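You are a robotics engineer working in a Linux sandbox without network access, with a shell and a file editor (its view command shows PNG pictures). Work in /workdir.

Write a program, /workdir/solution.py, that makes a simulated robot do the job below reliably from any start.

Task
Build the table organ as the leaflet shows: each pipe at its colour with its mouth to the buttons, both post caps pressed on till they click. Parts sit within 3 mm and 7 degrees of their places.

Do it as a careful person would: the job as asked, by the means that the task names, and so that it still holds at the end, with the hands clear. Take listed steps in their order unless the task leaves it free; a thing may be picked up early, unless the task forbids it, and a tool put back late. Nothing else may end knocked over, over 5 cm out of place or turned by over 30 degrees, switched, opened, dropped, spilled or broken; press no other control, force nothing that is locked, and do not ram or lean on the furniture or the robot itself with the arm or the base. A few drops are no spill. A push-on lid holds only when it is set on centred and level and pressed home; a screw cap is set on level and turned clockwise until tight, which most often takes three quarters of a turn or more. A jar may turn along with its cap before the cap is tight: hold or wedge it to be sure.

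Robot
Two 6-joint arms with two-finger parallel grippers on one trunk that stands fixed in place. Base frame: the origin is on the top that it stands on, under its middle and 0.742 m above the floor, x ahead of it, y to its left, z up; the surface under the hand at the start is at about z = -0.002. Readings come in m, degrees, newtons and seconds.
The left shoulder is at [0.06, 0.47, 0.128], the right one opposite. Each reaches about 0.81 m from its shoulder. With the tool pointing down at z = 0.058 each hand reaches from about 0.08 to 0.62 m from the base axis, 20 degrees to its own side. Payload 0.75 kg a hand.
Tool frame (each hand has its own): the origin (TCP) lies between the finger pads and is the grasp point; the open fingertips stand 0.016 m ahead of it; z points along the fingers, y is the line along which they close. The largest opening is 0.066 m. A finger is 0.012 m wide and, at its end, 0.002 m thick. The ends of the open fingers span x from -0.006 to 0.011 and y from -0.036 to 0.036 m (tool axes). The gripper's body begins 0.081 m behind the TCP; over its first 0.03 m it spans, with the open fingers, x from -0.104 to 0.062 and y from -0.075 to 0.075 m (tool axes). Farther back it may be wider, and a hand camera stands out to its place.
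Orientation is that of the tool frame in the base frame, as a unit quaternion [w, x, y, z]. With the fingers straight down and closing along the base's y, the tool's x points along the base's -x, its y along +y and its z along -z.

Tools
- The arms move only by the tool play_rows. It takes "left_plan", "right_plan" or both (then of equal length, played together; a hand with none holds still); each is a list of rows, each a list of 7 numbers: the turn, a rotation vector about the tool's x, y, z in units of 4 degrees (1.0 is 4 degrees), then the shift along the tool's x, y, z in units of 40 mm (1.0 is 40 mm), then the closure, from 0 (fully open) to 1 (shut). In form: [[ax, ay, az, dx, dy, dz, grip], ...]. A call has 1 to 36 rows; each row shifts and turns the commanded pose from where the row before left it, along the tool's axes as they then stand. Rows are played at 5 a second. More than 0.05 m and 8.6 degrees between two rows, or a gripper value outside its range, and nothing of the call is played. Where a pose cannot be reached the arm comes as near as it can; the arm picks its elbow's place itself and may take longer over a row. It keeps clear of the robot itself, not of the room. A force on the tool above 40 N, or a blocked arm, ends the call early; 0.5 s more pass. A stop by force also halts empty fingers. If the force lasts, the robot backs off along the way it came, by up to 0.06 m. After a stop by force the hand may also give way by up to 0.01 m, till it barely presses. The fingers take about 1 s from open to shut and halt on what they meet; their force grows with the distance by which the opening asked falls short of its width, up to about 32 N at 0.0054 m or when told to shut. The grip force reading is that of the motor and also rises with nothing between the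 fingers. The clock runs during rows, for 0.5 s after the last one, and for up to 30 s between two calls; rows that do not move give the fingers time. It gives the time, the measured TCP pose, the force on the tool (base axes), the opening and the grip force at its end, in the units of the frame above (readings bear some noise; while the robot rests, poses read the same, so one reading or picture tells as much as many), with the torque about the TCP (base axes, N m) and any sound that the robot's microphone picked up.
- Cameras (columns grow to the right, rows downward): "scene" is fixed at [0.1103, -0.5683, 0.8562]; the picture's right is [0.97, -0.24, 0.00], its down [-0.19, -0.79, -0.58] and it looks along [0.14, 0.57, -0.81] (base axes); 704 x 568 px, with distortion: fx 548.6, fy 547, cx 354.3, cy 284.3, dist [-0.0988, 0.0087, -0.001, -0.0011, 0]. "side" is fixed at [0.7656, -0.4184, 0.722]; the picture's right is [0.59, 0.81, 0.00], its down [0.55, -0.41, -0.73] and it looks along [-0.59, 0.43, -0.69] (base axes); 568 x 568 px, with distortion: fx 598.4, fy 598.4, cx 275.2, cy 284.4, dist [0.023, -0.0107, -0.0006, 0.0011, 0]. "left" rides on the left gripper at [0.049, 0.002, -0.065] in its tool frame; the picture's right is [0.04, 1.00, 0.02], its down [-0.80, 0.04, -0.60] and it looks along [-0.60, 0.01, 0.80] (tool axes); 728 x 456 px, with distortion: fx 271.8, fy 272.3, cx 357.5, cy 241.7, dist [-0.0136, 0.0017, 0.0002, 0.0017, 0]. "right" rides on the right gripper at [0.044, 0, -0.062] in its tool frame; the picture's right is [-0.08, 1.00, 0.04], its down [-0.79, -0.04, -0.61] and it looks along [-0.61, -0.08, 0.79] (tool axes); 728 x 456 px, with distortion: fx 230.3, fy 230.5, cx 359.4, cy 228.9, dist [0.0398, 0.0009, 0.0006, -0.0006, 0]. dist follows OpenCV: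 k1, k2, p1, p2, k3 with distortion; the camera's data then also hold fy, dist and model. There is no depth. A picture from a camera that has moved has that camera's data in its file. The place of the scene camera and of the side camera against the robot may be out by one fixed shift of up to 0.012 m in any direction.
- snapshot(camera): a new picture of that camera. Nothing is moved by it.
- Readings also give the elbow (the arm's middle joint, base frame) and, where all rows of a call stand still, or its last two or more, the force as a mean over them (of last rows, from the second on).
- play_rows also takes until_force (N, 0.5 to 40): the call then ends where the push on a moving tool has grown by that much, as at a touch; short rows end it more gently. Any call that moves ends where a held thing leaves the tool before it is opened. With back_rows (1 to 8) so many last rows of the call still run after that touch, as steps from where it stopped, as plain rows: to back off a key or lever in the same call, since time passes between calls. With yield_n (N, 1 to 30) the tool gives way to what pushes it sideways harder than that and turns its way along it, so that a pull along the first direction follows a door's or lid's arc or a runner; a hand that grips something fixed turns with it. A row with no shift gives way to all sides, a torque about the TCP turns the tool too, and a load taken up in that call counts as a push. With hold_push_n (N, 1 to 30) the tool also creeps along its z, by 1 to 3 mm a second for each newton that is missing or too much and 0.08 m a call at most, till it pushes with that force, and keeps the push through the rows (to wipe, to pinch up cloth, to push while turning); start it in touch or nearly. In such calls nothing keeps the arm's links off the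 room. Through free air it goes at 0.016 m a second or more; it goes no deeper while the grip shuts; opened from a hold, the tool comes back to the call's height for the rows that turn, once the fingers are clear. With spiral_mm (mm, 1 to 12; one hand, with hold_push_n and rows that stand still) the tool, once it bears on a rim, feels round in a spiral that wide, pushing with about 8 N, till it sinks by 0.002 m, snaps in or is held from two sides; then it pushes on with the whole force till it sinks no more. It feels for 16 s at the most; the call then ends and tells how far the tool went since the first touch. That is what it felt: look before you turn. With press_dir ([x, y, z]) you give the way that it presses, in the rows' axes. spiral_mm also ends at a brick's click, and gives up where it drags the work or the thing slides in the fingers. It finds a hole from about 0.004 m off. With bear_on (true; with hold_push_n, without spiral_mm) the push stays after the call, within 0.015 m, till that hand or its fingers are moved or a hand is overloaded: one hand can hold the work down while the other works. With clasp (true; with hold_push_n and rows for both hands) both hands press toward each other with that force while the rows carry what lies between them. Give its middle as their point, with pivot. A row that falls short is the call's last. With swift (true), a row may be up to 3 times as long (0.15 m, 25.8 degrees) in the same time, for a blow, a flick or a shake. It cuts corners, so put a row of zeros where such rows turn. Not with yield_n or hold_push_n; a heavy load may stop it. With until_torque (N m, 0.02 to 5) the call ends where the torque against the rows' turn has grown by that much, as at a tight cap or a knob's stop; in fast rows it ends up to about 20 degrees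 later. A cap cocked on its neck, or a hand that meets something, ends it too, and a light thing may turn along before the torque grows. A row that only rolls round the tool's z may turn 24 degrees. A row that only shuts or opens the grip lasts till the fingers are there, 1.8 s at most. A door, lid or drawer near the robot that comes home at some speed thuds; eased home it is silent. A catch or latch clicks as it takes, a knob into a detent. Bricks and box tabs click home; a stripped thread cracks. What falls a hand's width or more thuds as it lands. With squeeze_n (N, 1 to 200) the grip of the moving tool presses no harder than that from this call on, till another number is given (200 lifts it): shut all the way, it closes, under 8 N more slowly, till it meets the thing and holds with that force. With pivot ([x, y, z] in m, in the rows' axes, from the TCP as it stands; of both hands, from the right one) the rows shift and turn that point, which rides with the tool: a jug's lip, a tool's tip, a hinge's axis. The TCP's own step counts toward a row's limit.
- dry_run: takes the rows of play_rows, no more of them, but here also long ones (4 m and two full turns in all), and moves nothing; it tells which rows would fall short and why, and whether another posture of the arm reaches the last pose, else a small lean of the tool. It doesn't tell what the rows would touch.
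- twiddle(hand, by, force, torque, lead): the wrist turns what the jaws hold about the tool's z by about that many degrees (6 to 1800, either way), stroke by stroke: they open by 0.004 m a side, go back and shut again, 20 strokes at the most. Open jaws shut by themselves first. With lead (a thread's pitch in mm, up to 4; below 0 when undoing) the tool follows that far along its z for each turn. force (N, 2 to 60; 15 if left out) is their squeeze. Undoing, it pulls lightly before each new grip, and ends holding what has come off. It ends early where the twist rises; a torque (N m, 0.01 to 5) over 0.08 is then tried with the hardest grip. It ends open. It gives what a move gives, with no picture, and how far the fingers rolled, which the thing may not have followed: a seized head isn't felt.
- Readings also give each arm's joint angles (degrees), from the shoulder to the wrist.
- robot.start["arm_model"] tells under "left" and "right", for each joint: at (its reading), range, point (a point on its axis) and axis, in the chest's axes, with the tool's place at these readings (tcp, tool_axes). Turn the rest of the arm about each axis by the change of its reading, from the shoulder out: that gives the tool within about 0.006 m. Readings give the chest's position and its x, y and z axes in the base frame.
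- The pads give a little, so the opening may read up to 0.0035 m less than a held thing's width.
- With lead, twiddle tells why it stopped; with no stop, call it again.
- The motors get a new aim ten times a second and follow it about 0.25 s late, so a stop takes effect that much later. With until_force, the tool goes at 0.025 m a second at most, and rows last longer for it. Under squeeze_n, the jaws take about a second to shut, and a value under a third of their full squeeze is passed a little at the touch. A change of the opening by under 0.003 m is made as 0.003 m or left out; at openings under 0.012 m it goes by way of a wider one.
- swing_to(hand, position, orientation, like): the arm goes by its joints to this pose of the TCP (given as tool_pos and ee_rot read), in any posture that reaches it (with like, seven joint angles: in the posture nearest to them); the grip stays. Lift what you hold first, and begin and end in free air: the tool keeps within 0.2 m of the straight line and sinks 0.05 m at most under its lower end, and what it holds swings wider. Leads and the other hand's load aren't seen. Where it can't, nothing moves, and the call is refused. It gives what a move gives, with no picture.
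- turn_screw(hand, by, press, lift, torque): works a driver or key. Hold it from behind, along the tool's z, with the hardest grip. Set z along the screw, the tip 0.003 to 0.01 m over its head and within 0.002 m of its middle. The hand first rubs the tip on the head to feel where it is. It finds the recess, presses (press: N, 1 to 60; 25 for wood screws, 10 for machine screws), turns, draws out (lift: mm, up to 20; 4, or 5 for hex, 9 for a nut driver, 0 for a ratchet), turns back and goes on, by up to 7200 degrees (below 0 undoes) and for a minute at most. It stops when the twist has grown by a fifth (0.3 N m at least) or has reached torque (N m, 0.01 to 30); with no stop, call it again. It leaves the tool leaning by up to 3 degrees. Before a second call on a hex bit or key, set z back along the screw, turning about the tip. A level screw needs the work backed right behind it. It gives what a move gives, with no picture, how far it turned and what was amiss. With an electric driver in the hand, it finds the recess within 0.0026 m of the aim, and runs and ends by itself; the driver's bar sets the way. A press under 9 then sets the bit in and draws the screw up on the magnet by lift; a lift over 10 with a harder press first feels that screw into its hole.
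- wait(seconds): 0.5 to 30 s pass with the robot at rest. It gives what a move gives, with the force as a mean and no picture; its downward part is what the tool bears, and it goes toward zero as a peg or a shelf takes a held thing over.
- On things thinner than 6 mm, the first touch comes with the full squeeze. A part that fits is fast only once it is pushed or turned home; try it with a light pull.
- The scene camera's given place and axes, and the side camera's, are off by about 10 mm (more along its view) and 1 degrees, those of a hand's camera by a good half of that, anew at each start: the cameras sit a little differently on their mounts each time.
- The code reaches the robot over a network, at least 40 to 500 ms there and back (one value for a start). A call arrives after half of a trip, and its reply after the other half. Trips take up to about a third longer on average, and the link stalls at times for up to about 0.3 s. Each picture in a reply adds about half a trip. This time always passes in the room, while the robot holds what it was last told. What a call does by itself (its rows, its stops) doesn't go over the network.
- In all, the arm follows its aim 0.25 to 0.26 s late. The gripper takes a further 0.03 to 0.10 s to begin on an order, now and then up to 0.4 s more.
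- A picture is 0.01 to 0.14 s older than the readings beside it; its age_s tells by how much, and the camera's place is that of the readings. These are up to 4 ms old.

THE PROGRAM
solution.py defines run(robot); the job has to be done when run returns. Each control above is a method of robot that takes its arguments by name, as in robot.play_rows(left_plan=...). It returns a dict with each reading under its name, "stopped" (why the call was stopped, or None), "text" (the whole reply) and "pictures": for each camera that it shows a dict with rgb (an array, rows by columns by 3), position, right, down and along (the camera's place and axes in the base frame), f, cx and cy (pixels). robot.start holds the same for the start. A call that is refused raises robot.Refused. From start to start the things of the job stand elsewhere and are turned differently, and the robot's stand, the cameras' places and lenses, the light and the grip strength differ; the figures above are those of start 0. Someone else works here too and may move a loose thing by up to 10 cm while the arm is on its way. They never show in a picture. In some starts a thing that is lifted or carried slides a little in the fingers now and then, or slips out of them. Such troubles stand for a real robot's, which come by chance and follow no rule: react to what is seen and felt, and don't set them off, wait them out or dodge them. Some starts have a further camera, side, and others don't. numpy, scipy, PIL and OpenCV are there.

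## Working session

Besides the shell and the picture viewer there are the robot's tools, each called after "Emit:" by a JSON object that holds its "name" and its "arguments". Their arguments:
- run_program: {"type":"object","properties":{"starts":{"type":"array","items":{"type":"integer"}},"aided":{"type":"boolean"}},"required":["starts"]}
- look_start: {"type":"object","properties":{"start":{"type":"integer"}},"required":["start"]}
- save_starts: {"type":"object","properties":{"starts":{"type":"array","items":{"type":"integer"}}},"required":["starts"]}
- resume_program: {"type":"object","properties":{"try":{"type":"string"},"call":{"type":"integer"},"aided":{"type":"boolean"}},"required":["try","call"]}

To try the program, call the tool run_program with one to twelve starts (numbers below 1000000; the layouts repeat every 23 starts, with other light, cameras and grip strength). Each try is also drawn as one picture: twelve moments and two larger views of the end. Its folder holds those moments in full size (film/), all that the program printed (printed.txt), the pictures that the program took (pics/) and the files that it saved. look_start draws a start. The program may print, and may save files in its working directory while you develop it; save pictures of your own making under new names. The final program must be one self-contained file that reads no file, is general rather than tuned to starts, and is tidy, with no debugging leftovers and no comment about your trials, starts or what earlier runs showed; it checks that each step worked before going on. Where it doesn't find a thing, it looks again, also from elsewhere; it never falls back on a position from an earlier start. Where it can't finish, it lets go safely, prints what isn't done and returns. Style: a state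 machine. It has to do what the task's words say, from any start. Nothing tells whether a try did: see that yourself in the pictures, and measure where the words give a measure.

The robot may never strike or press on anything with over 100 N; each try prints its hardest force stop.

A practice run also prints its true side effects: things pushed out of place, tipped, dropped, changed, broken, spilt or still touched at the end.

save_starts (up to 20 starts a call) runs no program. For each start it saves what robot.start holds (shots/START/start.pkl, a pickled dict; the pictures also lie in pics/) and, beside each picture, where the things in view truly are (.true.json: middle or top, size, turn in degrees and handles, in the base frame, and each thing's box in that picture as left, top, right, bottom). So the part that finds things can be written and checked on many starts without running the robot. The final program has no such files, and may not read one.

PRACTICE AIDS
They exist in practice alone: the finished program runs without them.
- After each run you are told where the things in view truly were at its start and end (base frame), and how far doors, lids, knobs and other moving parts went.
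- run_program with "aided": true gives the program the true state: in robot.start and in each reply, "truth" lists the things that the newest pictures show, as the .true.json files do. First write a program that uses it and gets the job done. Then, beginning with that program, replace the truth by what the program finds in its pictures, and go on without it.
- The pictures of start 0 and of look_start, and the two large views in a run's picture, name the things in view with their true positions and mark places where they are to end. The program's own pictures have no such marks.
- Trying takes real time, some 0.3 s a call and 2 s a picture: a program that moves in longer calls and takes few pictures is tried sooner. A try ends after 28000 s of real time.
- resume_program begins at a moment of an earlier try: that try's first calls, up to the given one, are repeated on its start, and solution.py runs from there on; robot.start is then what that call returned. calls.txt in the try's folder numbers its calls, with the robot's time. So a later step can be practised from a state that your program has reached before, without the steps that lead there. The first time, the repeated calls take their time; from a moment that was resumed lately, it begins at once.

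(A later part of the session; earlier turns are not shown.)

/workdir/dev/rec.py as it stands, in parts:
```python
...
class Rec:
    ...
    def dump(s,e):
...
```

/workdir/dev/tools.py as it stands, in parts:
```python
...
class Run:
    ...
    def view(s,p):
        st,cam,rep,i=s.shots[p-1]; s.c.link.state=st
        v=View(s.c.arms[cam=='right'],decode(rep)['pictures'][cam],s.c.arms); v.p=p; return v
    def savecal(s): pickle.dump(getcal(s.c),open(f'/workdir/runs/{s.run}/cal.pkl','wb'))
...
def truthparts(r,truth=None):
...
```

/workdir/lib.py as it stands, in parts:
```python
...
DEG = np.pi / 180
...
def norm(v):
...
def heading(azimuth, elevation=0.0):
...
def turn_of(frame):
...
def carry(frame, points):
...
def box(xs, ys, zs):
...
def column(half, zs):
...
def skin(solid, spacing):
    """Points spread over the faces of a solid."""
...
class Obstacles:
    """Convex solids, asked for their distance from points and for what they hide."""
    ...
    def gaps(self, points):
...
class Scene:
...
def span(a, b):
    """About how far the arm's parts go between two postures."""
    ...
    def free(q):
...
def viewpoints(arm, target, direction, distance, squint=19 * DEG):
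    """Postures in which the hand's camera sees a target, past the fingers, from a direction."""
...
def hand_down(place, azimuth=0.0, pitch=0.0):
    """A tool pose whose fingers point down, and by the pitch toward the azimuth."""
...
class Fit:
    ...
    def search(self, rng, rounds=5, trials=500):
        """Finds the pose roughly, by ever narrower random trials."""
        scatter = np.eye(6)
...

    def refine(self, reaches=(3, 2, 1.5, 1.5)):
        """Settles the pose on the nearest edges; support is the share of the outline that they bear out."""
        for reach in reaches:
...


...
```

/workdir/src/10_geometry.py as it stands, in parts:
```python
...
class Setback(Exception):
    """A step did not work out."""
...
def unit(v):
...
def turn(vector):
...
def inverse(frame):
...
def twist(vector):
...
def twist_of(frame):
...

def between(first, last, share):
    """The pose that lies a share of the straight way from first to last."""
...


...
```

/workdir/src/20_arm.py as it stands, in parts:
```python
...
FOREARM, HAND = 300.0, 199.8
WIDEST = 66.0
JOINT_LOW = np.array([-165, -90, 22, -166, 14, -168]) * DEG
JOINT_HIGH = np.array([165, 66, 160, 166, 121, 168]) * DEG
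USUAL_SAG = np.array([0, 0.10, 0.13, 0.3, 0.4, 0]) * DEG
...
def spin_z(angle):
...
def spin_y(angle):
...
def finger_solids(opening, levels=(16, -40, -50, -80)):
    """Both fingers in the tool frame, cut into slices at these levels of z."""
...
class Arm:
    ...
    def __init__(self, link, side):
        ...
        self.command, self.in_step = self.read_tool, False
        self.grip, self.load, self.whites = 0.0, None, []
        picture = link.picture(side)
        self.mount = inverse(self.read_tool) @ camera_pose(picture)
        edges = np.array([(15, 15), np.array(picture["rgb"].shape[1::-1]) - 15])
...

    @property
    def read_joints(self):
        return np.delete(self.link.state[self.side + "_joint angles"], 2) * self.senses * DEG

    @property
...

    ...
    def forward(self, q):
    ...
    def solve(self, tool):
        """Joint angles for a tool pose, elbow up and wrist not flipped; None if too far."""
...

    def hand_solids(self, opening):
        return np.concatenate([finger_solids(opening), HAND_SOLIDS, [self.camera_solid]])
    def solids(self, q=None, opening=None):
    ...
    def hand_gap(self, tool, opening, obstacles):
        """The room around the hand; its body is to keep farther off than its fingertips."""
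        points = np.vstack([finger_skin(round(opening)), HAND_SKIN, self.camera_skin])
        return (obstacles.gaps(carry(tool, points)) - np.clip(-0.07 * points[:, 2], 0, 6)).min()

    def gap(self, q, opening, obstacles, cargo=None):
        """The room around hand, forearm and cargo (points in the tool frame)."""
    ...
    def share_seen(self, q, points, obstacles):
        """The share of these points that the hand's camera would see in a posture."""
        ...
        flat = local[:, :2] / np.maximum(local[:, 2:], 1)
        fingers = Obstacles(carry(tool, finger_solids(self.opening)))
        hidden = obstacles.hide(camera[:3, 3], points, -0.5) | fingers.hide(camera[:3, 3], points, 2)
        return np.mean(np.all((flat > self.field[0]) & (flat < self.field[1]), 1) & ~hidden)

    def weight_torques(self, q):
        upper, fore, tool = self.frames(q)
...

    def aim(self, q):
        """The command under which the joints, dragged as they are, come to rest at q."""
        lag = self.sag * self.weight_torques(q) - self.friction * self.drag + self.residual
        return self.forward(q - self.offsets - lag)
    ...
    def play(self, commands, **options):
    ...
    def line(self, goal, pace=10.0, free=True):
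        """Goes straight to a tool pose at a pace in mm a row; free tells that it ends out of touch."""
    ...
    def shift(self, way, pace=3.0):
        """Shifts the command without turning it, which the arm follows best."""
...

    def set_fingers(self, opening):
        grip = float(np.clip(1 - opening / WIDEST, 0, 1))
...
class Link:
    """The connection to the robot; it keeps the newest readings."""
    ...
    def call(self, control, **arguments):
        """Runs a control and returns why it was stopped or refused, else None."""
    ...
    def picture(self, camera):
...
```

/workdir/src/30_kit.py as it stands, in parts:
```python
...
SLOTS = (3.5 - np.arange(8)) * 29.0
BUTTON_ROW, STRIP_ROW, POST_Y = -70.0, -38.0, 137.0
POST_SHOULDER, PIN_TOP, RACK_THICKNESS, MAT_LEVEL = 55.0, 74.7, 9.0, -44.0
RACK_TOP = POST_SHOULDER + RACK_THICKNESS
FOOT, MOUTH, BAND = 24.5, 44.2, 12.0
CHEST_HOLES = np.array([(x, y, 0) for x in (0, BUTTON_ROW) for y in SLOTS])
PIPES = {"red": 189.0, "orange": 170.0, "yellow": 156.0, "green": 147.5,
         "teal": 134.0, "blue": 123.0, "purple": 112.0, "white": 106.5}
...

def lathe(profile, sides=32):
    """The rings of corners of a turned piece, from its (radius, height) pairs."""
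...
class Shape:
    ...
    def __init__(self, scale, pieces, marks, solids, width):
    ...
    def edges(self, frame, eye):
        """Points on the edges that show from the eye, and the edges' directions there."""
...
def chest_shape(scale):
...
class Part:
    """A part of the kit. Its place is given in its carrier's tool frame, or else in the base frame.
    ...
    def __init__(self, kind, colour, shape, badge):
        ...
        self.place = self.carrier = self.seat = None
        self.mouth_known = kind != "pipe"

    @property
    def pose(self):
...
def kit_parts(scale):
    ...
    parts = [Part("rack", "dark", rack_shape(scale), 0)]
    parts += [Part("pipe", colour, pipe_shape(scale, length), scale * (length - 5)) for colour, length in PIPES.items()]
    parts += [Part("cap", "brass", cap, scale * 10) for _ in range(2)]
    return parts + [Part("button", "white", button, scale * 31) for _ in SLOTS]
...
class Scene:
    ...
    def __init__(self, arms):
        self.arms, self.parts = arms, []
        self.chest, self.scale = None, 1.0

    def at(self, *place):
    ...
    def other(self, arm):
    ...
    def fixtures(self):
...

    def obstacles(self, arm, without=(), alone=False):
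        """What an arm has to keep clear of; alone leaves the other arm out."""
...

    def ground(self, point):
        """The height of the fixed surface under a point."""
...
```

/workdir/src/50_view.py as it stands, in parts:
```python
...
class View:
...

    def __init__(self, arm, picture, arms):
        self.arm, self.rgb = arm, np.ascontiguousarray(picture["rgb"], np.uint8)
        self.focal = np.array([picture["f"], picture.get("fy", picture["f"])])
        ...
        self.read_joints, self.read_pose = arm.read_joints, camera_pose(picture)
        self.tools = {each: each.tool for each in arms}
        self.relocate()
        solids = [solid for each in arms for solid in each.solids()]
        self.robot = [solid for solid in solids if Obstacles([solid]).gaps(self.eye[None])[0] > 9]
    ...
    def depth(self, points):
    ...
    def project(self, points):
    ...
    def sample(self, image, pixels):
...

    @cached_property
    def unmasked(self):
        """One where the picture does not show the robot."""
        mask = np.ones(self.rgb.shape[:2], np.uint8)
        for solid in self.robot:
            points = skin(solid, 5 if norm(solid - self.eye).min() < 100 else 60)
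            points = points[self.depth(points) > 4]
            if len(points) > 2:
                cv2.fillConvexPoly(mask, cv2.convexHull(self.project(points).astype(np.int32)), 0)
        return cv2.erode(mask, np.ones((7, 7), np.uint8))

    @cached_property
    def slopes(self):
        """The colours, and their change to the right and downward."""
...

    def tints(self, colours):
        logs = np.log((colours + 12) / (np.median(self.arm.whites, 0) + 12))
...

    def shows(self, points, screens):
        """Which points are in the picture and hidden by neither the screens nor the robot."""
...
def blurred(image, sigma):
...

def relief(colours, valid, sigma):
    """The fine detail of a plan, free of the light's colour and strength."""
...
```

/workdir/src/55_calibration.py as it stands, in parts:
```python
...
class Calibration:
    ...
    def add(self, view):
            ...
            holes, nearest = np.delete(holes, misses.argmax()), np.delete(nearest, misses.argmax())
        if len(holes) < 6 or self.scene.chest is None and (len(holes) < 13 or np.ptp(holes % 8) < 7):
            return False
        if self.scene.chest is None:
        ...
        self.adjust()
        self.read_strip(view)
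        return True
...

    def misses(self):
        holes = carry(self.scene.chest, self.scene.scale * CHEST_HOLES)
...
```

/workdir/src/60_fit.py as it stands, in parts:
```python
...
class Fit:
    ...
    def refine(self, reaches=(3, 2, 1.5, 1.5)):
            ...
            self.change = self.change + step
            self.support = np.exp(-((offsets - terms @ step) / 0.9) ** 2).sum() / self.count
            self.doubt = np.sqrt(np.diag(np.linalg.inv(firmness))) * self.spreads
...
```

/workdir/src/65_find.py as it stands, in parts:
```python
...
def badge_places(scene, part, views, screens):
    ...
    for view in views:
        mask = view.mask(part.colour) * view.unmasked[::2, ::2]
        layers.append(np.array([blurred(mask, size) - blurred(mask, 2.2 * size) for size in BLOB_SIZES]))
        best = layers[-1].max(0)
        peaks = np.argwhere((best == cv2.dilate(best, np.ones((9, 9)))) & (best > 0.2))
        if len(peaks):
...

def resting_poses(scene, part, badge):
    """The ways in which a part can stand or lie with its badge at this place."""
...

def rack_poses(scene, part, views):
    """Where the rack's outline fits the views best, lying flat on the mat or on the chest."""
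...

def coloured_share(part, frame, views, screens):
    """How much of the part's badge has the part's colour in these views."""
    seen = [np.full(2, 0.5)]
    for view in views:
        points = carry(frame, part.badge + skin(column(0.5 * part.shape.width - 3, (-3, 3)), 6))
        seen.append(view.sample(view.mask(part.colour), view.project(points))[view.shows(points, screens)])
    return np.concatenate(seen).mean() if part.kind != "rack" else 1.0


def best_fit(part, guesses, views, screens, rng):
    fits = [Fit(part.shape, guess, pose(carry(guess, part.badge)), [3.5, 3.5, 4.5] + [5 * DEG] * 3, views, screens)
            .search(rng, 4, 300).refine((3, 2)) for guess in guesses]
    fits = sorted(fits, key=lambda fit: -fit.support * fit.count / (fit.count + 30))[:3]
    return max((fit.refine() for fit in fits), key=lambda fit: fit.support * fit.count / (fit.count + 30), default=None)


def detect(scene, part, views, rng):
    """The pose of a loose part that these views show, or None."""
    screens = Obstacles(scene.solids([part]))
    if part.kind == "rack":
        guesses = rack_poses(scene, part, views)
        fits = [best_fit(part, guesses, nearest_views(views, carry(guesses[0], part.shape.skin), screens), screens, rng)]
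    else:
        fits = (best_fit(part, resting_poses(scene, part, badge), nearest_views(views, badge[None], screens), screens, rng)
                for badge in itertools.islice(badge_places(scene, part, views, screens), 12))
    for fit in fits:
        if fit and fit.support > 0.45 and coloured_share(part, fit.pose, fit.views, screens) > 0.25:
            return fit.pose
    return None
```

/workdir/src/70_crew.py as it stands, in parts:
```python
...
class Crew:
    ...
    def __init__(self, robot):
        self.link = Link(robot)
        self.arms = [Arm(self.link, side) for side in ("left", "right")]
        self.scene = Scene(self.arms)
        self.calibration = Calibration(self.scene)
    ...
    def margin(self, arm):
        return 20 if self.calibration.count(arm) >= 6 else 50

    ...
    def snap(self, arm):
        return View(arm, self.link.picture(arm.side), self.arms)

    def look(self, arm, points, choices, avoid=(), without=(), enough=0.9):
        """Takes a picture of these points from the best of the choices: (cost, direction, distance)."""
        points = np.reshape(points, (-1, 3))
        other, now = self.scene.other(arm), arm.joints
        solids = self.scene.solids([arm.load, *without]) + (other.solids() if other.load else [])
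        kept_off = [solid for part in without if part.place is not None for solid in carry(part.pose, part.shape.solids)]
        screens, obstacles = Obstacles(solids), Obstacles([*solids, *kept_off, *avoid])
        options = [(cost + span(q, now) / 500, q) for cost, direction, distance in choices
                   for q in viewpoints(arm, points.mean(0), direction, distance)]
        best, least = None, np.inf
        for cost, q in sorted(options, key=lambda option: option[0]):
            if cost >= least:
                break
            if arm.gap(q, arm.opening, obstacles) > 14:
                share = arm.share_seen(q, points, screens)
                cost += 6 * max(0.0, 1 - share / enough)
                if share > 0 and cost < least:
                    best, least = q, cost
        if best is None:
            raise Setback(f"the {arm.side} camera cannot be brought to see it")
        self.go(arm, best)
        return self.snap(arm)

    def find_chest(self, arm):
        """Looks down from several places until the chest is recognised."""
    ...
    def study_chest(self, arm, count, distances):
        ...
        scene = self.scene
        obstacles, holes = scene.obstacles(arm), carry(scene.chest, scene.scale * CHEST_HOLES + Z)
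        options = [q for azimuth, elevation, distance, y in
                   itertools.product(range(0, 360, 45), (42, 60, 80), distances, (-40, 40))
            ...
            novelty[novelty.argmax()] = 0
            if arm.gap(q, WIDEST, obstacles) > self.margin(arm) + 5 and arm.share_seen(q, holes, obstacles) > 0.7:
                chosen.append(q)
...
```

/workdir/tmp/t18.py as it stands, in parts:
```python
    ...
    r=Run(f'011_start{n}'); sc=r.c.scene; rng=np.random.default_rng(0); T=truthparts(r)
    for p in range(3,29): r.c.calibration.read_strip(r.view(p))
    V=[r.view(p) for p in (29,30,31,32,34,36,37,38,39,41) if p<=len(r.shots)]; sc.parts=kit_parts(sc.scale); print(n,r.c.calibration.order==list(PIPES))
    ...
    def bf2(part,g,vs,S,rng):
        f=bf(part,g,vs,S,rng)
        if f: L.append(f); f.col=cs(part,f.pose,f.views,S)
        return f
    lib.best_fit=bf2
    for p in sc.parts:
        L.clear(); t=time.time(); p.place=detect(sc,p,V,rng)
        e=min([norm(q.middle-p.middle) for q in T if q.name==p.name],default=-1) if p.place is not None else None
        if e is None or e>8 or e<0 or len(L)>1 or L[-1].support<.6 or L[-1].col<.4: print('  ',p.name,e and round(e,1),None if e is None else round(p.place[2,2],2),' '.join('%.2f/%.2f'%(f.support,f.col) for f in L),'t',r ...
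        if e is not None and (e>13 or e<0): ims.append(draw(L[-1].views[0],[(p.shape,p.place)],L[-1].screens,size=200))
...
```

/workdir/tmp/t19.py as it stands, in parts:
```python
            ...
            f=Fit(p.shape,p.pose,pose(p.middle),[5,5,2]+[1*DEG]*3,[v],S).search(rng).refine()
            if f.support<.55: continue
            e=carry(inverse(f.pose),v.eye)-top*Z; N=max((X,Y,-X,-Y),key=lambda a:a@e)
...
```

```bash
cd /workdir; python3 - <<'E'
s=open('src/30_kit.py').read()
a,b=s.index("PIPES = "),s.index("def lathe(")
s=s[:a]+'''PIPES = {"red": (189.0, (190, 45, 45)), "orange": (170.0, (225, 120, 50)), "yellow": (156.0, (230, 195, 60)),
         "green": (147.5, (75, 150, 75)), "teal": (134.0, (55, 160, 160)), "blue": (123.0, (60, 95, 185)),
         "purple": (112.0, (125, 75, 165)), "white": (106.5, (230, 230, 225))}


'''+s[b:]
s=s.replace('''scale * (length - 5)) for colour, length in PIPES.items()]''','''scale * (length - 5))
              for colour, (length, _) in PIPES.items()]''')
s=s.replace("FOOT, MOUTH","POCKETS = [(34, side * y) for side in (-1, 1) for y in (210, 265, 320, 375)]\nFOOT, MOUTH")
open('src/30_kit.py','w').write(s)

s=open('src/20_arm.py').read()
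s=s.replace("self.grip, self.load, self.whites = 0.0, None, []\n","self.grip, self.load, self.palette = 0.0, None, {\"dark\": [(35, 32, 28)]}\n")
open('src/20_arm.py','w').write(s)

s=open('src/50_view.py').read()
a,b=s.index("    def tints("),s.index("    def shows(")
s=s[:a]+'''    @cached_property
    def unlikeness(self):
        """For each colour of the camera's palette, how far the pixels at half size are from it."""
        tints = tint(cv2.resize(blurred(self.rgb, 0.8), None, fx=0.5, fy=0.5))
        return {name: np.minimum(*(norm(tints - tint(light * np.median(samples, 0))) for light in (0.95, 0.55)))
                for name, samples in self.arm.palette.items()}

    def mask(self, colour):
        """One where the picture at half size has this colour."""
        unlikeness = self.unlikeness.get("yellow" if colour == "brass" else colour, np.inf)
        return np.float32(unlikeness <= np.min(list(self.unlikeness.values()), 0))

'''+s[b:]
s=s.replace('''def relief(''','''def tint(colours):
    """Colours in terms that hang little on the strength of the light."""
    return np.log(np.float32(colours) + 12) @ np.float32([(0, 1.25, 0), (0.2, -1.25, -1), (0, 0, 1)])


def relief(''')
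open('src/50_view.py','w').write(s)

s=open('src/55_calibration.py').read()
a,b=s.index("        self.read_strip(view)"),s.index("    def misses(")
s=s[:a]+'''        if self.order is None:
            self.read_strip(view)
        self.sample_colours(view)
        return True

    def read_strip(self, view):
        """Reads which colour the chest's strip gives to which slot."""
        scene = self.scene
        colours, valid = view.plan(scene.chest, scene.scale * self.XS, scene.scale * self.YS)
        self.pattern = relief(colours, valid, 6)
        rows = colours[np.abs(self.XS - STRIP_ROW) < 5]
        seen = tint([np.median(rows[:, np.abs(np.abs(self.YS - y) - 8.5) < 2], (0, 1)) for y in SLOTS])
        named = tint([colour for _, colour in PIPES.values()])
        self.order = [list(PIPES)[n] for n in linear_sum_assignment(norm(seen[:, None] - named) ** 2)[1]]

    def sample_colours(self, view):
        """Notes how the kit's colours come out in this camera."""
        spots = [(name, STRIP_ROW, y + side * 9, 0) for name, y in zip(self.order, SLOTS) for side in (-1, 1)]
        for side in (-1, 1):
            spots += [("chest", -17, side * 60, 0), ("mat", -115, side * 170, MAT_LEVEL),
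                      ("mat", -20, side * 190, MAT_LEVEL), ("wood", -76, side * 232, MAT_LEVEL + 14)]
        points = np.array([self.scene.at(*spot[1:]) for spot in spots])
        colours = view.sample(view.rgb, view.project(points))
        for n in np.flatnonzero(view.shows(points, Obstacles(self.scene.fixtures()))):
            view.arm.palette.setdefault(spots[n][0], []).append(colours[n])

'''+s[b:]
open('src/55_calibration.py','w').write(s)

s=open('src/65_find.py').read()
s=s.replace("(best > 0.2)","(best > 0.15)")
a,b=s.index("def resting_poses"),s.index("def rack_poses")
s=s[:a]+'''def resting_poses(scene, part, badge, upright):
    """The ways in which a part can stand, or else lie, with its badge at this place."""
    azimuths = np.arange(0, 360, 12 if part.kind == "pipe" else 30) * DEG + turn_of(scene.chest)[2]
    height, leans = badge[2] - scene.ground(badge), []
    if -14 < height - part.badge[2] < 18:
        leans += [(azimuth, 0.0) for azimuth in (azimuths[:8] if part.kind == "pipe" else [0.0])]
    if not upright and part.kind != "pipe" and height < 30:
        leans += [(0.0, np.pi)] + [(azimuth, np.pi / 2) for azimuth in azimuths]
    if not upright and part.kind == "pipe" and height < 90:
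        for azimuth in azimuths:
            rise = badge[2] - 8 - scene.ground(badge - 0.7 * part.badge[2] * heading(azimuth))
            leans.append((azimuth, np.pi / 2))
            if abs(rise) > 12:
                leans.append((azimuth, np.arccos(min(rise / part.badge[2], 1))))
    return [pose(badge, spin_z(azimuth) @ spin_y(lean)) @ pose(-part.badge) for azimuth, lean in leans]


'''+s[b:]
a=s.index("def coloured_share")
s=s[:a]+'''def coloured_share(part, frame, views, screens):
    """How much of the part's badge has the part's colour in these views."""
    if part.kind == "rack":
        return 1.0
    points = carry(frame, part.badge + skin(column(8 if part.kind == "pipe" else 4, (-4, 4)), 4))
    seen = [view.sample(view.mask(part.colour), view.project(points))[view.shows(points, screens)] for view in views]
    return np.concatenate([[0.0], *seen]).mean()


def best_fit(part, guesses, views, screens, rng):
    fits = [Fit(part.shape, guess, pose(carry(guess, part.badge)), [3.5, 3.5, 4] + [4 * DEG] * 3, views, screens)
            .search(rng, 4, 300).refine((3, 2)) for guess in guesses]
    fits = [fit.refine() for fit in sorted(fits, key=lambda fit: -fit.support)[:3]]
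    return max(fits, key=lambda fit: fit.support, default=None)


def candidates(scene, part, views, screens, upright):
    """Places where the part may be, each with the poses that it may have there."""
    if part.kind == "rack":
        guesses = rack_poses(scene, part, views)
        yield carry(guesses[0], part.shape.skin), guesses
        return
    badges = itertools.islice(badge_places(scene, part, views, screens), 15 if upright else 6)
    if part.kind == "pipe":
        tops = [scene.at(x, y, MAT_LEVEL) + part.badge for x, y in POCKETS]
        badges = [top for top in tops if coloured_share(part, pose(top - part.badge), views, screens) > 0.15] + list(badges)
    for badge in badges:
        yield badge[None], resting_poses(scene, part, badge, upright)


def detect(scene, part, views, upright, rng):
    """The pose of a loose part that these views show, or None."""
    strip = carry(scene.chest, scene.scale * box((STRIP_ROW - 10, STRIP_ROW + 10), (-120, 120), (0, 4)))
    screens = Obstacles([*scene.solids([part]), strip])
    for points, guesses in candidates(scene, part, views, screens, upright):
        fit = best_fit(part, guesses, nearest_views(views, points, screens), screens, rng)
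        if fit and fit.support > 0.45 and coloured_share(part, fit.pose, fit.views, screens) > 0.25:
            body = carry(fit.pose, np.linspace(part.shape.middle, part.badge, 5))
            if screens.gaps(body).mean() > 4:
                return fit.pose
    return None
'''
open('src/65_find.py','w').write(s)
s=open('src/60_fit.py').read()
s=s.replace(".sum() / self.count",".sum() / (self.count + 10)")
open('src/60_fit.py','w').write(s)
s=open('tmp/t18.py').read()
s=s.replace("    for p in range(3,29): r.c.calibration.read_strip(r.view(p))","    r.c.calibration.read_strip(r.view(3))\n    for p in range(3,29): r.c.calibration.sample_colours(r.view(p))")
s=s.replace("for p in sc.parts:","for p in sorted(sc.parts,key=lambda p:p.kind=='cap'):").replace("detect(sc,p,V,rng)","detect(sc,p,V,p.kind!='cap',rng)").replace("e>8 or","e>12 or").replace("support<.6","support<.55")
open('tmp/t18.py','w').write(s)
E
python3 build.py; time ./py tmp/t18.py 2 3 6 8 9 15 19
```

```text
1305 lines
2 True
   red pipe 20.5 0.99 0.73/0.62 t 0.9
   orange pipe 3.3 1.0 0.60/0.29 t 0.8
   blue pipe 12.7 1.0 0.57/0.60 t 0.5
   purple pipe 13.1 1.0 0.60/0.65 t 0.4
   white button 126.2 1.0 0.64/0.98 t 0.6
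   white button 11.8 1.0 0.64/0.00 0.51/0.00 0.58/0.00 0.65/0.80 t 0.7
   white button 1.0 1.0 0.65/0.00 0.55/0.00 0.57/0.00 0.66/0.65 t 0.7
   white button 10.2 0.99 0.66/0.00 0.52/0.00 0.52/0.00 0.59/0.00 0.55/0.00 0.67/0.00 0.69/0.60 t 0.9
   brass cap -1 -0.03 0.68/0.78 t 0.5
   brass cap -1 -0.08 0.60/0.00 0.49/0.47 t 0.8
3 True
   white button 7.6 1.0 0.70/0.00 0.57/0.91 0.58/0.86 t 0.7
   white button 8.1 0.99 0.69/0.00 0.57/0.91 0.74/0.80 t 0.8
   white button 127.3 1.0 0.74/0.00 0.73/0.00 0.71/0.00 0.49/0.95 t 0.8
   white button None None 0.68/0.00 0.76/0.00 0.68/0.00 0.56/0.00 0.23/0.99 t 0.8
   brass cap -1 -0.04 0.66/0.97 t 0.4
   brass cap -1 0.05 0.65/0.00 0.52/0.64 0.62/0.65 t 0.8
6 True
   white button 3.7 1.0 0.60/0.95 0.63/0.92 t 0.7
   white button 3.9 1.0 0.58/0.67 0.80/0.88 t 0.7
   white button 65.2 1.0 0.67/0.00 0.55/0.99 t 0.7
   white button None None 0.59/0.91 0.68/0.00 0.70/0.00 0.74/0.00 0.49/0.00 0.67/0.00 t 0.9
   brass cap -1 1.0 0.59/0.84 t 0.5
   brass cap -1 0.09 0.59/0.56 0.54/0.91 0.48/0.44 t 1.0
8 True
   white button 0.8 1.0 0.74/0.00 0.51/0.98 t 0.6
   white button 5.5 1.0 0.68/0.00 0.68/0.99 t 0.6
   white button 4.4 1.0 0.72/0.00 0.74/0.94 t 0.6
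   white button 64.0 1.0 0.71/0.00 0.76/0.93 t 0.6
   white button 2.9 1.0 0.74/0.00 0.72/0.00 0.72/0.65 t 0.7
   white button 1.3 1.0 0.66/0.00 0.70/0.00 0.56/0.98 t 0.7
   white button 2.3 0.99 0.69/0.00 0.70/0.00 0.69/0.00 0.65/0.00 0.82/0.64 t 0.7
   brass cap -1 -0.07 0.68/0.97 t 0.5
   brass cap None None 0.63/0.00 0.47/0.00 t 0.6
9 True
   white button 2.7 1.0 0.65/0.92 0.71/0.97 t 0.7
   white button 7.5 1.0 0.62/0.00 0.75/0.00 0.51/0.96 t 0.7
   white button 2.8 1.0 0.64/0.92 0.67/0.94 0.70/0.91 t 0.7
   white button 10.8 1.0 0.65/0.00 0.67/0.00 0.62/0.76 t 0.7
   white button 2.7 1.0 0.67/0.92 0.67/0.97 0.65/0.00 0.66/0.00 0.71/0.99 t 0.8
   white button 30.0 1.0 0.61/0.00 0.67/0.00 0.66/0.00 0.66/0.00 0.65/0.00 0.47/0.49 t 0.8
   brass cap -1 -0.03 0.58/0.92 t 0.5
   brass cap -1 -0.04 0.66/0.68 t 0.5
15 True
   white button 6.1 1.0 0.72/0.00 0.72/0.87 t 0.7
   white button 4.9 1.0 0.70/0.00 0.64/0.97 t 0.7
   white button 47.4 1.0 0.72/0.00 0.78/0.00 0.75/0.99 t 0.7
   brass cap -1 -0.2 0.55/0.49 t 0.5
   brass cap -1 0.02 0.60/0.31 0.59/0.67 0.54/0.37 t 1.0
19 True
   red pipe None None  t 0.6
   white button 5.2 1.0 0.73/0.00 0.67/0.91 t 0.6
   white button 3.4 1.0 0.73/0.00 0.75/0.00 0.62/0.98 t 0.6
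   white button 8.6 1.0 0.72/0.00 0.75/0.00 0.49/0.00 0.68/0.65 t 0.7
   white button 9.3 1.0 0.73/0.00 0.75/0.00 0.50/0.00 0.61/0.00 0.78/0.59 t 0.7
   white button None None 0.72/0.00 0.75/0.00 0.46/0.00 0.61/0.00 t 0.7
   brass cap -1 1.0 0.82/0.98 t 0.5
   brass cap -1 -0.03 0.68/0.85 t 0.5
real	1m33.251s
user	1m26.692s
sys	0m4.620s
```

View /workdir/tmp/m.png

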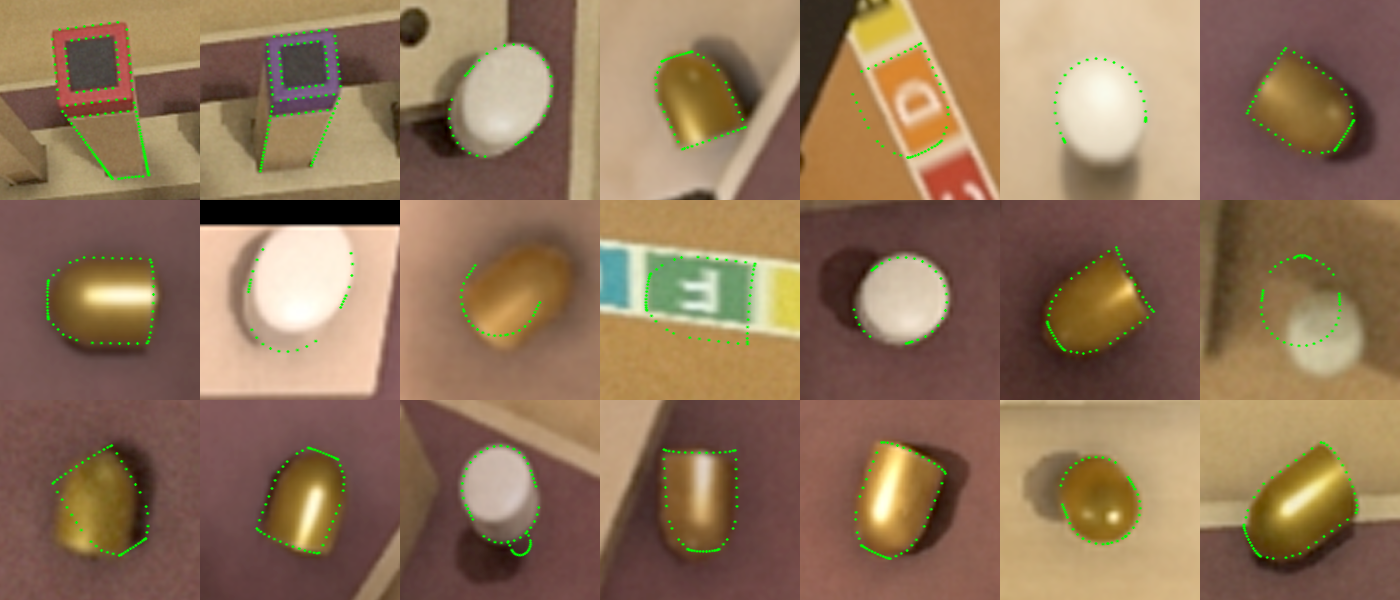

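```bash
cd /workdir; python3 - <<'E'
s=open('src/50_view.py').read()
s=s.replace("def __init__(self, arm, picture, arms):\n        self.arm, self.rgb = arm, np","def __init__(self, arm, picture, scene):\n        self.arm, self.scene, self.rgb = arm, scene, np")
s=s.replace("        self.tools = {each: each.tool for each in arms}\n","").replace("for each in arms for solid","for each in scene.arms for solid")
a,b=s.index("    def mask("),s.index("    def shows(")
s=s[:a]+'''    def mask(self, colour):
        """One where the picture at half size has this colour, leaving out the robot and the chest's strip."""
        unlikeness = self.unlikeness.get("yellow" if colour == "brass" else colour, np.inf)
        mask = np.float32(unlikeness <= np.min(list(self.unlikeness.values()), 0))
        strip = carry(self.scene.chest, self.scene.scale * STRIP)
        if (self.depth(strip) > 15).any():
            outline = cv2.convexHull((self.project(strip[self.depth(strip) > 15]) / 2).astype(np.int32))
            cv2.fillConvexPoly(mask, outline, 0)
        return mask * cv2.resize(self.unmasked, mask.shape[::-1])

'''+s[b:]
open('src/50_view.py','w').write(s)
s=open('src/30_kit.py').read()
s=s.replace("CHEST_HOLES = ","STRIP = skin(box((STRIP_ROW - 11, STRIP_ROW + 11), (-122, 122), (0, 1)), 25)\nCHEST_HOLES = ")
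open('src/30_kit.py','w').write(s)
s=open('src/70_crew.py').read()
s=s.replace("self.link.picture(arm.side), self.arms)","self.link.picture(arm.side), self.scene)")
open('src/70_crew.py','w').write(s)
s=open('dev/tools.py').read()
s=s.replace("[cam],s.c.arms)","[cam],s.c.scene)")
open('dev/tools.py','w').write(s)

s=open('src/65_find.py').read()
s=s.replace("mask = view.mask(part.colour) * view.unmasked[::2, ::2]","mask = view.mask(part.colour)")
a,b=s.index("def best_fit"),s.index("def candidates")
s=s[:a]+'''def best_fit(part, guesses, views, screens, rng):
    """The best of the guesses as the first view shows it, and its support in all of them."""
    def fitted(guess, view):
        spreads = [3.5, 3.5, 3] + [(7 if part.kind == "cap" else 4) * DEG] * 3
        return Fit(part.shape, guess, pose(carry(guess, part.badge)), spreads, [view], screens).search(rng).refine()

    fits = sorted((fitted(guess, view) for guess in guesses for view in views[:1]), key=lambda fit: -fit.support)
    rated = []
    for fit in fits[:5]:
        each = [fit] + [fitted(fit.pose, view) for view in views[1:]]
        rated.append((fit.pose, np.average([one.support for one in each], weights=[one.count + 1 for one in each])))
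    return max(rated, key=lambda entry: entry[1], default=(None, 0.0))


'''+s[b:]
a=s.index("    strip = carry(")
s=s[:a]+'''    screens = Obstacles(scene.solids([part]))
    taken = [carry(other.pose, other.badge) for other in scene.parts if other is not part and other.place is not None]
    for points, guesses in candidates(scene, part, views, screens, upright):
        nearest = nearest_views(views, points, screens)
        frame, support = best_fit(part, guesses, nearest, screens, rng)
        if support > 0.5 and coloured_share(part, frame, nearest, screens) > 0.25:
            body = carry(frame, np.linspace(part.shape.middle, part.badge, 5))
            if screens.gaps(body).mean() > 4 and all(norm(body[-1] - badge) > 17 for badge in taken):
                return frame
    return None
'''
open('src/65_find.py','w').write(s)
s=open('tmp/t18.py').read()
s=s.replace("        if f: L.append(f); f.col=cs(part,f.pose,f.views,S)","        if f[1]: L.append(type('F',(),dict(support=f[1],views=vs,screens=S,col=cs(part,f[0],vs,S))))").replace(" or len(L)>1","").replace("for f in L)","for f in L if f.col>.1)")
open('tmp/t18.py','w').write(s)
E
python3 build.py; time ./py tmp/t18.py 2 3 6 8 9 15 19
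```

```text
1318 lines
2 True
   red pipe 20.5 0.99 0.73/0.62 t 0.8
   orange pipe 1.6 1.0 0.71/0.31 t 0.9
   blue pipe 13.2 1.0 0.68/0.59 t 0.5
   white button 4.8 1.0 0.51/0.99 t 0.6
   white button 126.3 1.0 0.52/0.99 t 0.6
   white button 12.2 1.0 0.49/0.97 0.72/0.80 t 0.6
   white button 14.3 1.0 0.49/0.97 0.57/0.78 0.44/0.94 0.45/0.84 0.73/0.60 t 0.8
   white button None None 0.49/0.97 0.57/0.78 0.56/0.88 0.39/0.92 t 0.8
   brass cap -1 0.01 0.65/0.79 t 0.4
   brass cap None None 0.60/0.69 t 0.5
3 True
   white button 4.2 1.0 0.55/0.88 t 0.6
   white button 7.7 1.0 0.55/0.91 0.57/0.88 0.50/0.86 t 0.7
   white button None None 0.53/0.92 0.69/0.93 0.57/0.98 0.48/0.97 0.42/0.79 0.34/0.99 t 0.8
   white button None None 0.54/0.91 0.57/0.88 0.58/0.98 0.48/0.96 0.42/0.79 0.33/0.99 t 0.8
   brass cap -1 -0.08 0.65/0.97 t 0.4
   brass cap -1 -0.07 0.54/0.82 0.54/0.57 t 0.6
6 True
   white button None None 0.66/0.97 0.57/0.94 0.47/0.91 0.52/0.97 0.65/0.84 0.51/0.96 t 0.9
   white button 64.5 1.0 0.66/0.97 0.56/0.93 0.50/0.91 t 0.7
   brass cap -1 0.04 0.57/0.93 t 0.4
   brass cap -1 -0.03 0.54/0.75 0.63/0.46 t 0.7
8 True
   white button 64.3 1.0 0.49/0.99 0.57/0.92 0.67/0.95 t 0.6
   white button 4.4 1.0 0.50/0.99 0.57/0.92 0.64/0.99 0.74/0.92 0.51/0.98 t 0.7
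   white button None None 0.49/0.99 0.57/0.92 0.60/0.99 0.74/0.92 0.57/0.79 0.67/0.63 0.56/0.66 t 0.9
   brass cap -1 -0.17 0.63/0.96 t 0.4
   brass cap -1 -0.09 0.56/0.93 0.57/0.65 t 0.6
9 True
   white button 7.8 1.0 0.63/0.99 0.66/0.98 0.52/0.95 t 0.7
   white button None None 0.65/0.97 0.66/0.98 0.65/0.89 0.49/0.93 0.63/0.79 0.43/0.94 t 0.8
   brass cap -1 -0.03 0.57/0.99 t 0.4
   brass cap -1 -0.02 0.63/0.68 t 0.4
15 True
   white button 44.8 0.99 0.59/0.98 0.64/0.99 0.62/0.98 t 0.8
   brass cap -1 -0.24 0.60/0.51 t 0.5
   brass cap -1 0.03 0.55/0.40 t 0.4
19 True
   red pipe None None  t 0.7
   white button None None 0.58/0.95 0.51/0.89 0.39/0.70 0.49/0.67 t 0.7
   brass cap -1 1.0 0.75/0.98 t 0.4
   brass cap -1 0.0 0.65/0.87 t 0.4
real	1m33.283s
user	1m26.355s
sys	0m5.379s
```

View /workdir/tmp/m.png

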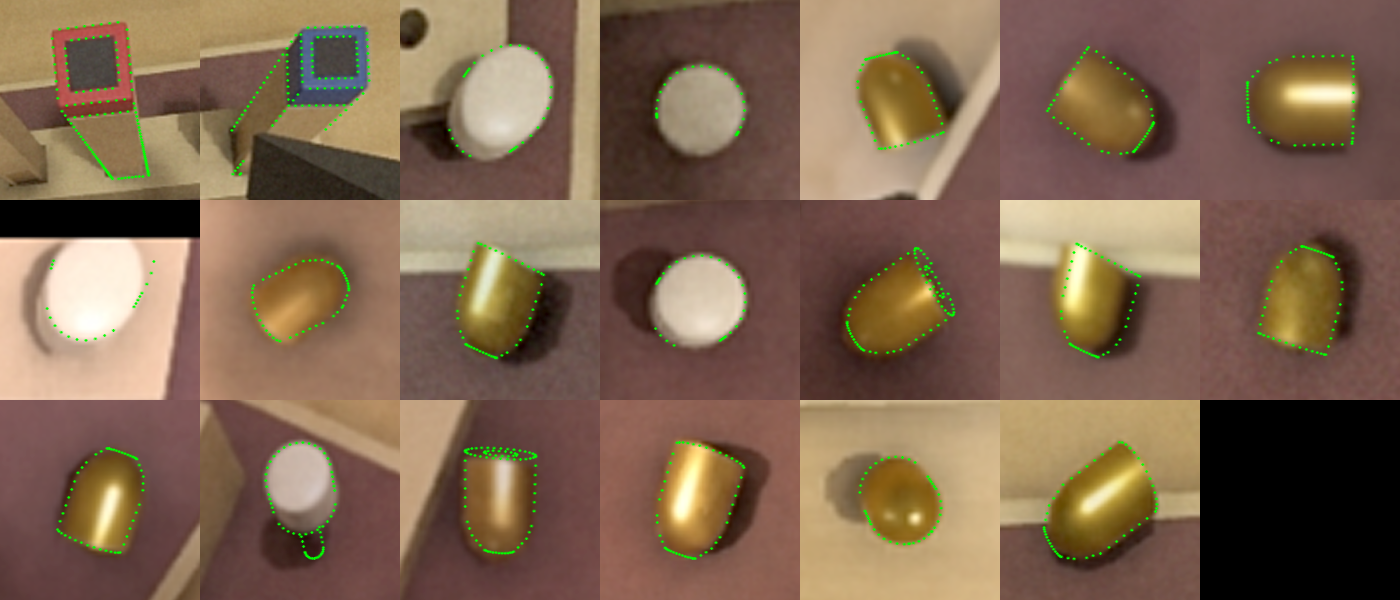

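```bash
cd /workdir; cat > src/60_fit.py <<'E'
# ---------------------------------------------------------------- fitting shapes to pictures

def leeway(shift, degrees):
    """The six spreads of a twist."""
    return np.r_[shift * np.ones(3), degrees * np.full(3, DEG)]


class Fit:
    """Fits a shape to the edges in a view. The guess may be off by a twist in the pivot frame."""

    def __init__(self, shape, guess, pivot, spreads, view, screens):
        self.shape, self.guess, self.pivot, self.spreads = shape, guess, pivot, spreads
        self.view, self.screens = view, screens
        self.change, self.support, self.count, self.covariance = np.zeros(6), 0.0, 0, np.diag(spreads ** 2)

    @property
    def motion(self):
        return self.pivot @ twist(self.change * self.spreads) @ inverse(self.pivot)

    @property
    def pose(self):
        return self.motion @ self.guess

    def outline(self):
        """The pixels of the shape's edges, their normals, and their motion as the pose changes."""
        view, axes = self.view, self.pivot[:3, :3].T[:, None]
        points, ways = self.shape.edges(self.pose, view.eye)
        shown = view.shows(points, self.screens)
        points, pixels = points[shown], view.project(points[shown])
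        along = unit(view.project(points + 0.01 * ways[shown]) - pixels)
        motions = np.concatenate([axes + 0 * points, np.cross(axes, points - carry(self.motion, self.pivot[:3, 3]))])
        shifts = view.project(points + 1e-3 * motions * self.spreads[:, None, None]) - pixels
        return pixels, along[:, ::-1] * (1, -1), 1e3 * shifts

    def search(self, rng, trials=500):
        """Finds the pose roughly, by ever narrower random trials."""
        scatter, distances = np.eye(6), self.view.edge_distances
        for _ in range(5):
            pixels, normals, shifts = self.outline()
            if len(pixels) < 6:
                break
            steps = np.vstack([np.zeros(6), rng.normal(size=(trials, 6)) @ np.linalg.cholesky(scatter).T])
            some = rng.permutation(len(pixels))[:150]
            moves = np.tensordot(steps, shifts[:, some], 1)
            cells = (pixels[some] + 0.5 + moves).astype(int)
            directions = np.round(np.arctan2(normals[some, 1], normals[some, 0]) * 12 / np.pi).astype(int) % 12
            index = np.ravel_multi_index((directions, cells[..., 1], cells[..., 0]), distances.shape, "clip")
            merits = 1 / (1 + (np.arange(256) / (4 + 1.2 * np.abs((moves[:50] * normals[some]).sum(-1)).mean())) ** 2)
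            scores = merits[distances.ravel()[index]].mean(1) - 0.004 * np.square(self.change + steps).sum(1)
            best = steps[np.argsort(-scores)[:20]]
            self.change = self.change + best[0]
            scatter = 0.1 * scatter + 0.45 * (best - best[0]).T @ (best - best[0]) / len(best)
        return self

    def refine(self):
        """Settles the pose on the nearest edges; support is the share of the outline that they bear out."""
        for reach in (3, 2, 1.5, 1.5):
            pixels, normals, shifts = self.outline()
            self.support, self.count = 0.0, len(pixels)
            if self.count < 6:
                break
            offsets, step = self.view.edge_offsets(pixels, normals, reach), np.zeros(6)
            seen = np.isfinite(offsets)
            terms, offsets = (shifts * normals).sum(-1).T[seen], offsets[seen]
            for width in np.geomspace(0.8 * reach, 0.4 * reach, 4):
                weights = 2 / (1 + ((offsets - terms @ step) / width) ** 2) ** 1.5
                firmness = terms.T * weights @ terms + np.eye(6)
                step = np.linalg.solve(firmness, terms.T * weights @ offsets - self.change)
            self.change = self.change + step
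            self.support = np.exp(-np.square(offsets - terms @ step)).sum() / (self.count + 6)
            self.covariance = np.linalg.inv(firmness) * np.outer(self.spreads, self.spreads)
        return self


def sight(shape, guess, pivot, spreads, view, screens, rng):
    """The best of several fits, of which one starts right from the guess."""
    fits = [Fit(shape, guess, pivot, spreads, view, screens) for _ in range(4)]
    for fit in fits[1:]:
        fit.search(rng)
    return max((fit.refine() for fit in fits), key=lambda fit: fit.support - 0.006 * fit.change @ fit.change)
E
python3 - <<'E'
s=open('/workdir/src/65_find.py').read()
s=s.replace('''        spreads = [3.5, 3.5, 3] + [(7 if part.kind == "cap" else 4) * DEG] * 3
''','''        spreads = leeway(3.5, 7 if part.kind == "cap" else 4)
''').replace("spreads, [view], screens)","spreads, view, screens)")
s=s.replace('''        mask = view.mask(part.colour)
        layers''','''        mask = view.mask(part.colour)
        for badge in scene.badges_like(part):
            if view.depth(badge) > 30:
                radius = int(7 * view.focal[0] / view.depth(badge))
                cv2.circle(mask, (view.project(badge) / 2).astype(int).tolist(), radius, 0, -1)
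        layers''')
a=s.index("    taken = [")
s=s[:a]+'''    for points, guesses in candidates(scene, part, views, screens, upright):
        nearest = nearest_views(views, points, screens)
        frame, support = best_fit(part, guesses, nearest, screens, rng)
        if convincing(part, frame, support, nearest, screens):
            body = carry(frame, np.linspace(part.shape.middle, part.badge, 5))
            if screens.gaps(body).mean() > 2 and all(norm(body[-1] - badge) > 17 for badge in scene.badges_like(part)):
                return frame
    return None


def note_mouth(scene, part, frame, view, screens):
    """Adds what a view shows of the four faces of a pipe to the votes on where its mouth is."""
    for face in range(4):
        side = frame @ turn(face * np.pi / 2 * Z)
        points = carry(side, scene.scale * np.array([(-10, y, MOUTH + z) for z in (0.4, 24) for y in (-3.5, 0, 3.5)]))
        way = view.eye - points[1]
        facing = -side[:3, 0] @ unit(way)
        if facing > 0.25 and view.shows(points, screens).all():
            slot, wood = view.sample(view.rgb, view.project(points)).reshape(2, 9).mean(1)
            weight = facing * (150 / norm(way)) * (3 if part.carrier else 1)
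            part.votes[face] += weight * np.clip((0.62 - slot / (wood + 1)) / 0.2, -1, 1)
'''
s=s.replace('''def best_fit(''','''def convincing(part, frame, support, views, screens):
    if support < 0.38:
        return False
    share = coloured_share(part, frame, views, screens)
    return share > 0.2 and support + 0.2 * share > 0.58


def best_fit(''').replace("        return 1.0\n","        return 0.5\n")
open('/workdir/src/65_find.py','w').write(s)

s=open('/workdir/src/30_kit.py').read()
s=s.replace('''        self.mouth_known = kind != "pipe"
''','''        self.votes = np.zeros(4)
''')
s=s.replace('''    @property
    def middle(self):
        return carry(self.pose, self.shape.middle)
''','''    @pose.setter
    def pose(self, frame):
        self.place = inverse(self.carrier.tool) @ frame if self.carrier else frame

    @property
    def middle(self):
        return carry(self.pose, self.shape.middle)

    @property
    def opening(self):
        """How far the fingers open to take it or to let it go."""
        return min(self.shape.width + 20, WIDEST)

    def pass_to(self, carrier):
        frame = self.pose
        if self.carrier:
            self.carrier.load = None
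        if carrier:
            carrier.load = self
        self.carrier = carrier
        self.pose = frame

    def heed_votes(self):
        """Turns the frame so that the face most likely to bear the mouth is toward -x; tells if it had to."""
        face = self.votes.argmax()
        self.place, self.votes = self.place @ turn(face * np.pi / 2 * Z), np.roll(self.votes, -face)
        return face > 0

    def turns(self):
        """The turns about its axis under which it stays the same."""
        count = {"pipe": 1, "rack": 2}.get(self.kind, 12)
        return [turn(2 * np.pi * n / count * Z) for n in range(count)]


class Seat:
    """Where a part belongs. It begins to engage at the entry height and is free at the clear height."""

    def __init__(self, scene, kind, name, place, entry, lead=0.0):
        self.kind, self.name, self.part, self.failures, self.clicked = kind, name, None, 0, kind != "cap"
        self.frame = scene.chest @ pose(scene.scale * np.array(place))
        self.entry, self.lead = scene.scale * entry, scene.scale * lead * Z
        self.clear = self.entry + self.lead[2] + 24


def kit_seats(scene, colours):
    """The seats in the leaflet's order."""
    seats = [Seat(scene, "rack", "rack", (0, 0, POST_SHOULDER), PIN_TOP - POST_SHOULDER)]
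    seats += [Seat(scene, "cap", f"{side} cap", (0, y, RACK_TOP), PIN_TOP - RACK_TOP)
              for side, y in (("left", POST_Y), ("right", -POST_Y))]
    seats += [Seat(scene, "pipe", f"{colours[n]} pipe", (0, SLOTS[n], -TOE_DEPTH), RACK_TOP + TOE_DEPTH - FOOT, FOOT)
              for n in (3, 2, 1, 0, 4, 5, 6, 7)]
    return seats + [Seat(scene, "button", f"button {n + 1}", (BUTTON_ROW, SLOTS[n], -STEM_DEPTH), STEM_DEPTH)
                    for n in (3, 2, 1, 0, 4, 5, 6, 7)]
''')
s=s.replace("FOOT, MOUTH, BAND = 24.5, 44.2, 12.0","FOOT, MOUTH, BAND, TOE_DEPTH, STEM_DEPTH = 24.5, 44.2, 12.0, 12.0, 18.0")
s=s.replace("self.chest, self.scale = None, 1.0","self.chest, self.scale, self.surveyed = None, 1.0, False")
a,b=s.index("    def obstacles(self"),s.index("    def ground(")
s=s[:a]+'''    def keep_out(self):
        """Room in which things may stand that have not been seen."""
        if self.chest is None:
            return []
        zones = [box((-260, 600), (side * 570, side * 900), (-90, 130)) for side in (-1, 1)]
        if not self.surveyed:
            zones += [box((10, 60), (side * 165, side * 400), (-90, 148)) for side in (-1, 1)]
        return list(carry(self.chest, self.scale * np.array(zones)))

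    def obstacles(self, arm):
        """What an arm has to keep clear of."""
        return Obstacles(self.solids([arm.load]) + self.keep_out() + self.other(arm).solids())

    def badges_like(self, part):
        gold = {"yellow", "brass"}
        return [carry(other.pose, other.badge) for other in self.parts if other is not part and other.place is not None
                and (other.colour == part.colour or {other.colour, part.colour} == gold)]

'''+s[b:]
open('/workdir/src/30_kit.py','w').write(s)

s=open('/workdir/src/20_arm.py').read()
s=s.replace("np.clip(-0.07 * points[:, 2], 0, 6)","np.clip(-0.13 * points[:, 2], 0, 10)")
s=s.replace("WIDEST = 66.0\n","WIDEST = 66.0\nPAD = np.array([2.0, 0.0, 12.0])\n")
s=s.replace("finger_solids(self.opening)))\n        hidden","finger_solids(WIDEST)))\n        hidden")
s=s.replace('''        picture = link.picture(side)
''','''        picture = link.picture(side)
''')
a,b=s.index("    def weight_torques("),s.index("    def aim(")
s=s[:a]+'''    def weight_torques(self, q, push=0.0):
        """The joints' torques from the arm's weight and from a downward force at the fingertips."""
        upper, fore, tool = self.frames(q)
        elbow, wrist = fore[:3, 3], tool[:3, 3] - HAND * tool[:3, 2]
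        places = np.array([self.shoulder + 0.68 * (elbow - self.shoulder), (elbow + wrist) / 2,
                           carry(tool, (-9, 0, -110)), carry(tool, PAD)])
        weights = np.array([7.8, 10.9, 10.9, push])
        pitch_axis = fore[:3, 1]
        joints = ((self.shoulder, Z, 0), (self.shoulder, upper[:3, 1], 0), (elbow, upper[:3, 1], 1),
                  (wrist, fore[:3, 2], 2), (wrist, pitch_axis, 2), (wrist, tool[:3, 2], 2))
        levers = [(weights[n:] @ (places[n:] - point), axis) for point, axis, n in joints]
        return np.array([lever[0] * axis[1] - lever[1] * axis[0] for lever, axis in levers]) / 1000

'''+s[b:]
s=s.replace('''    def aim(self, q):
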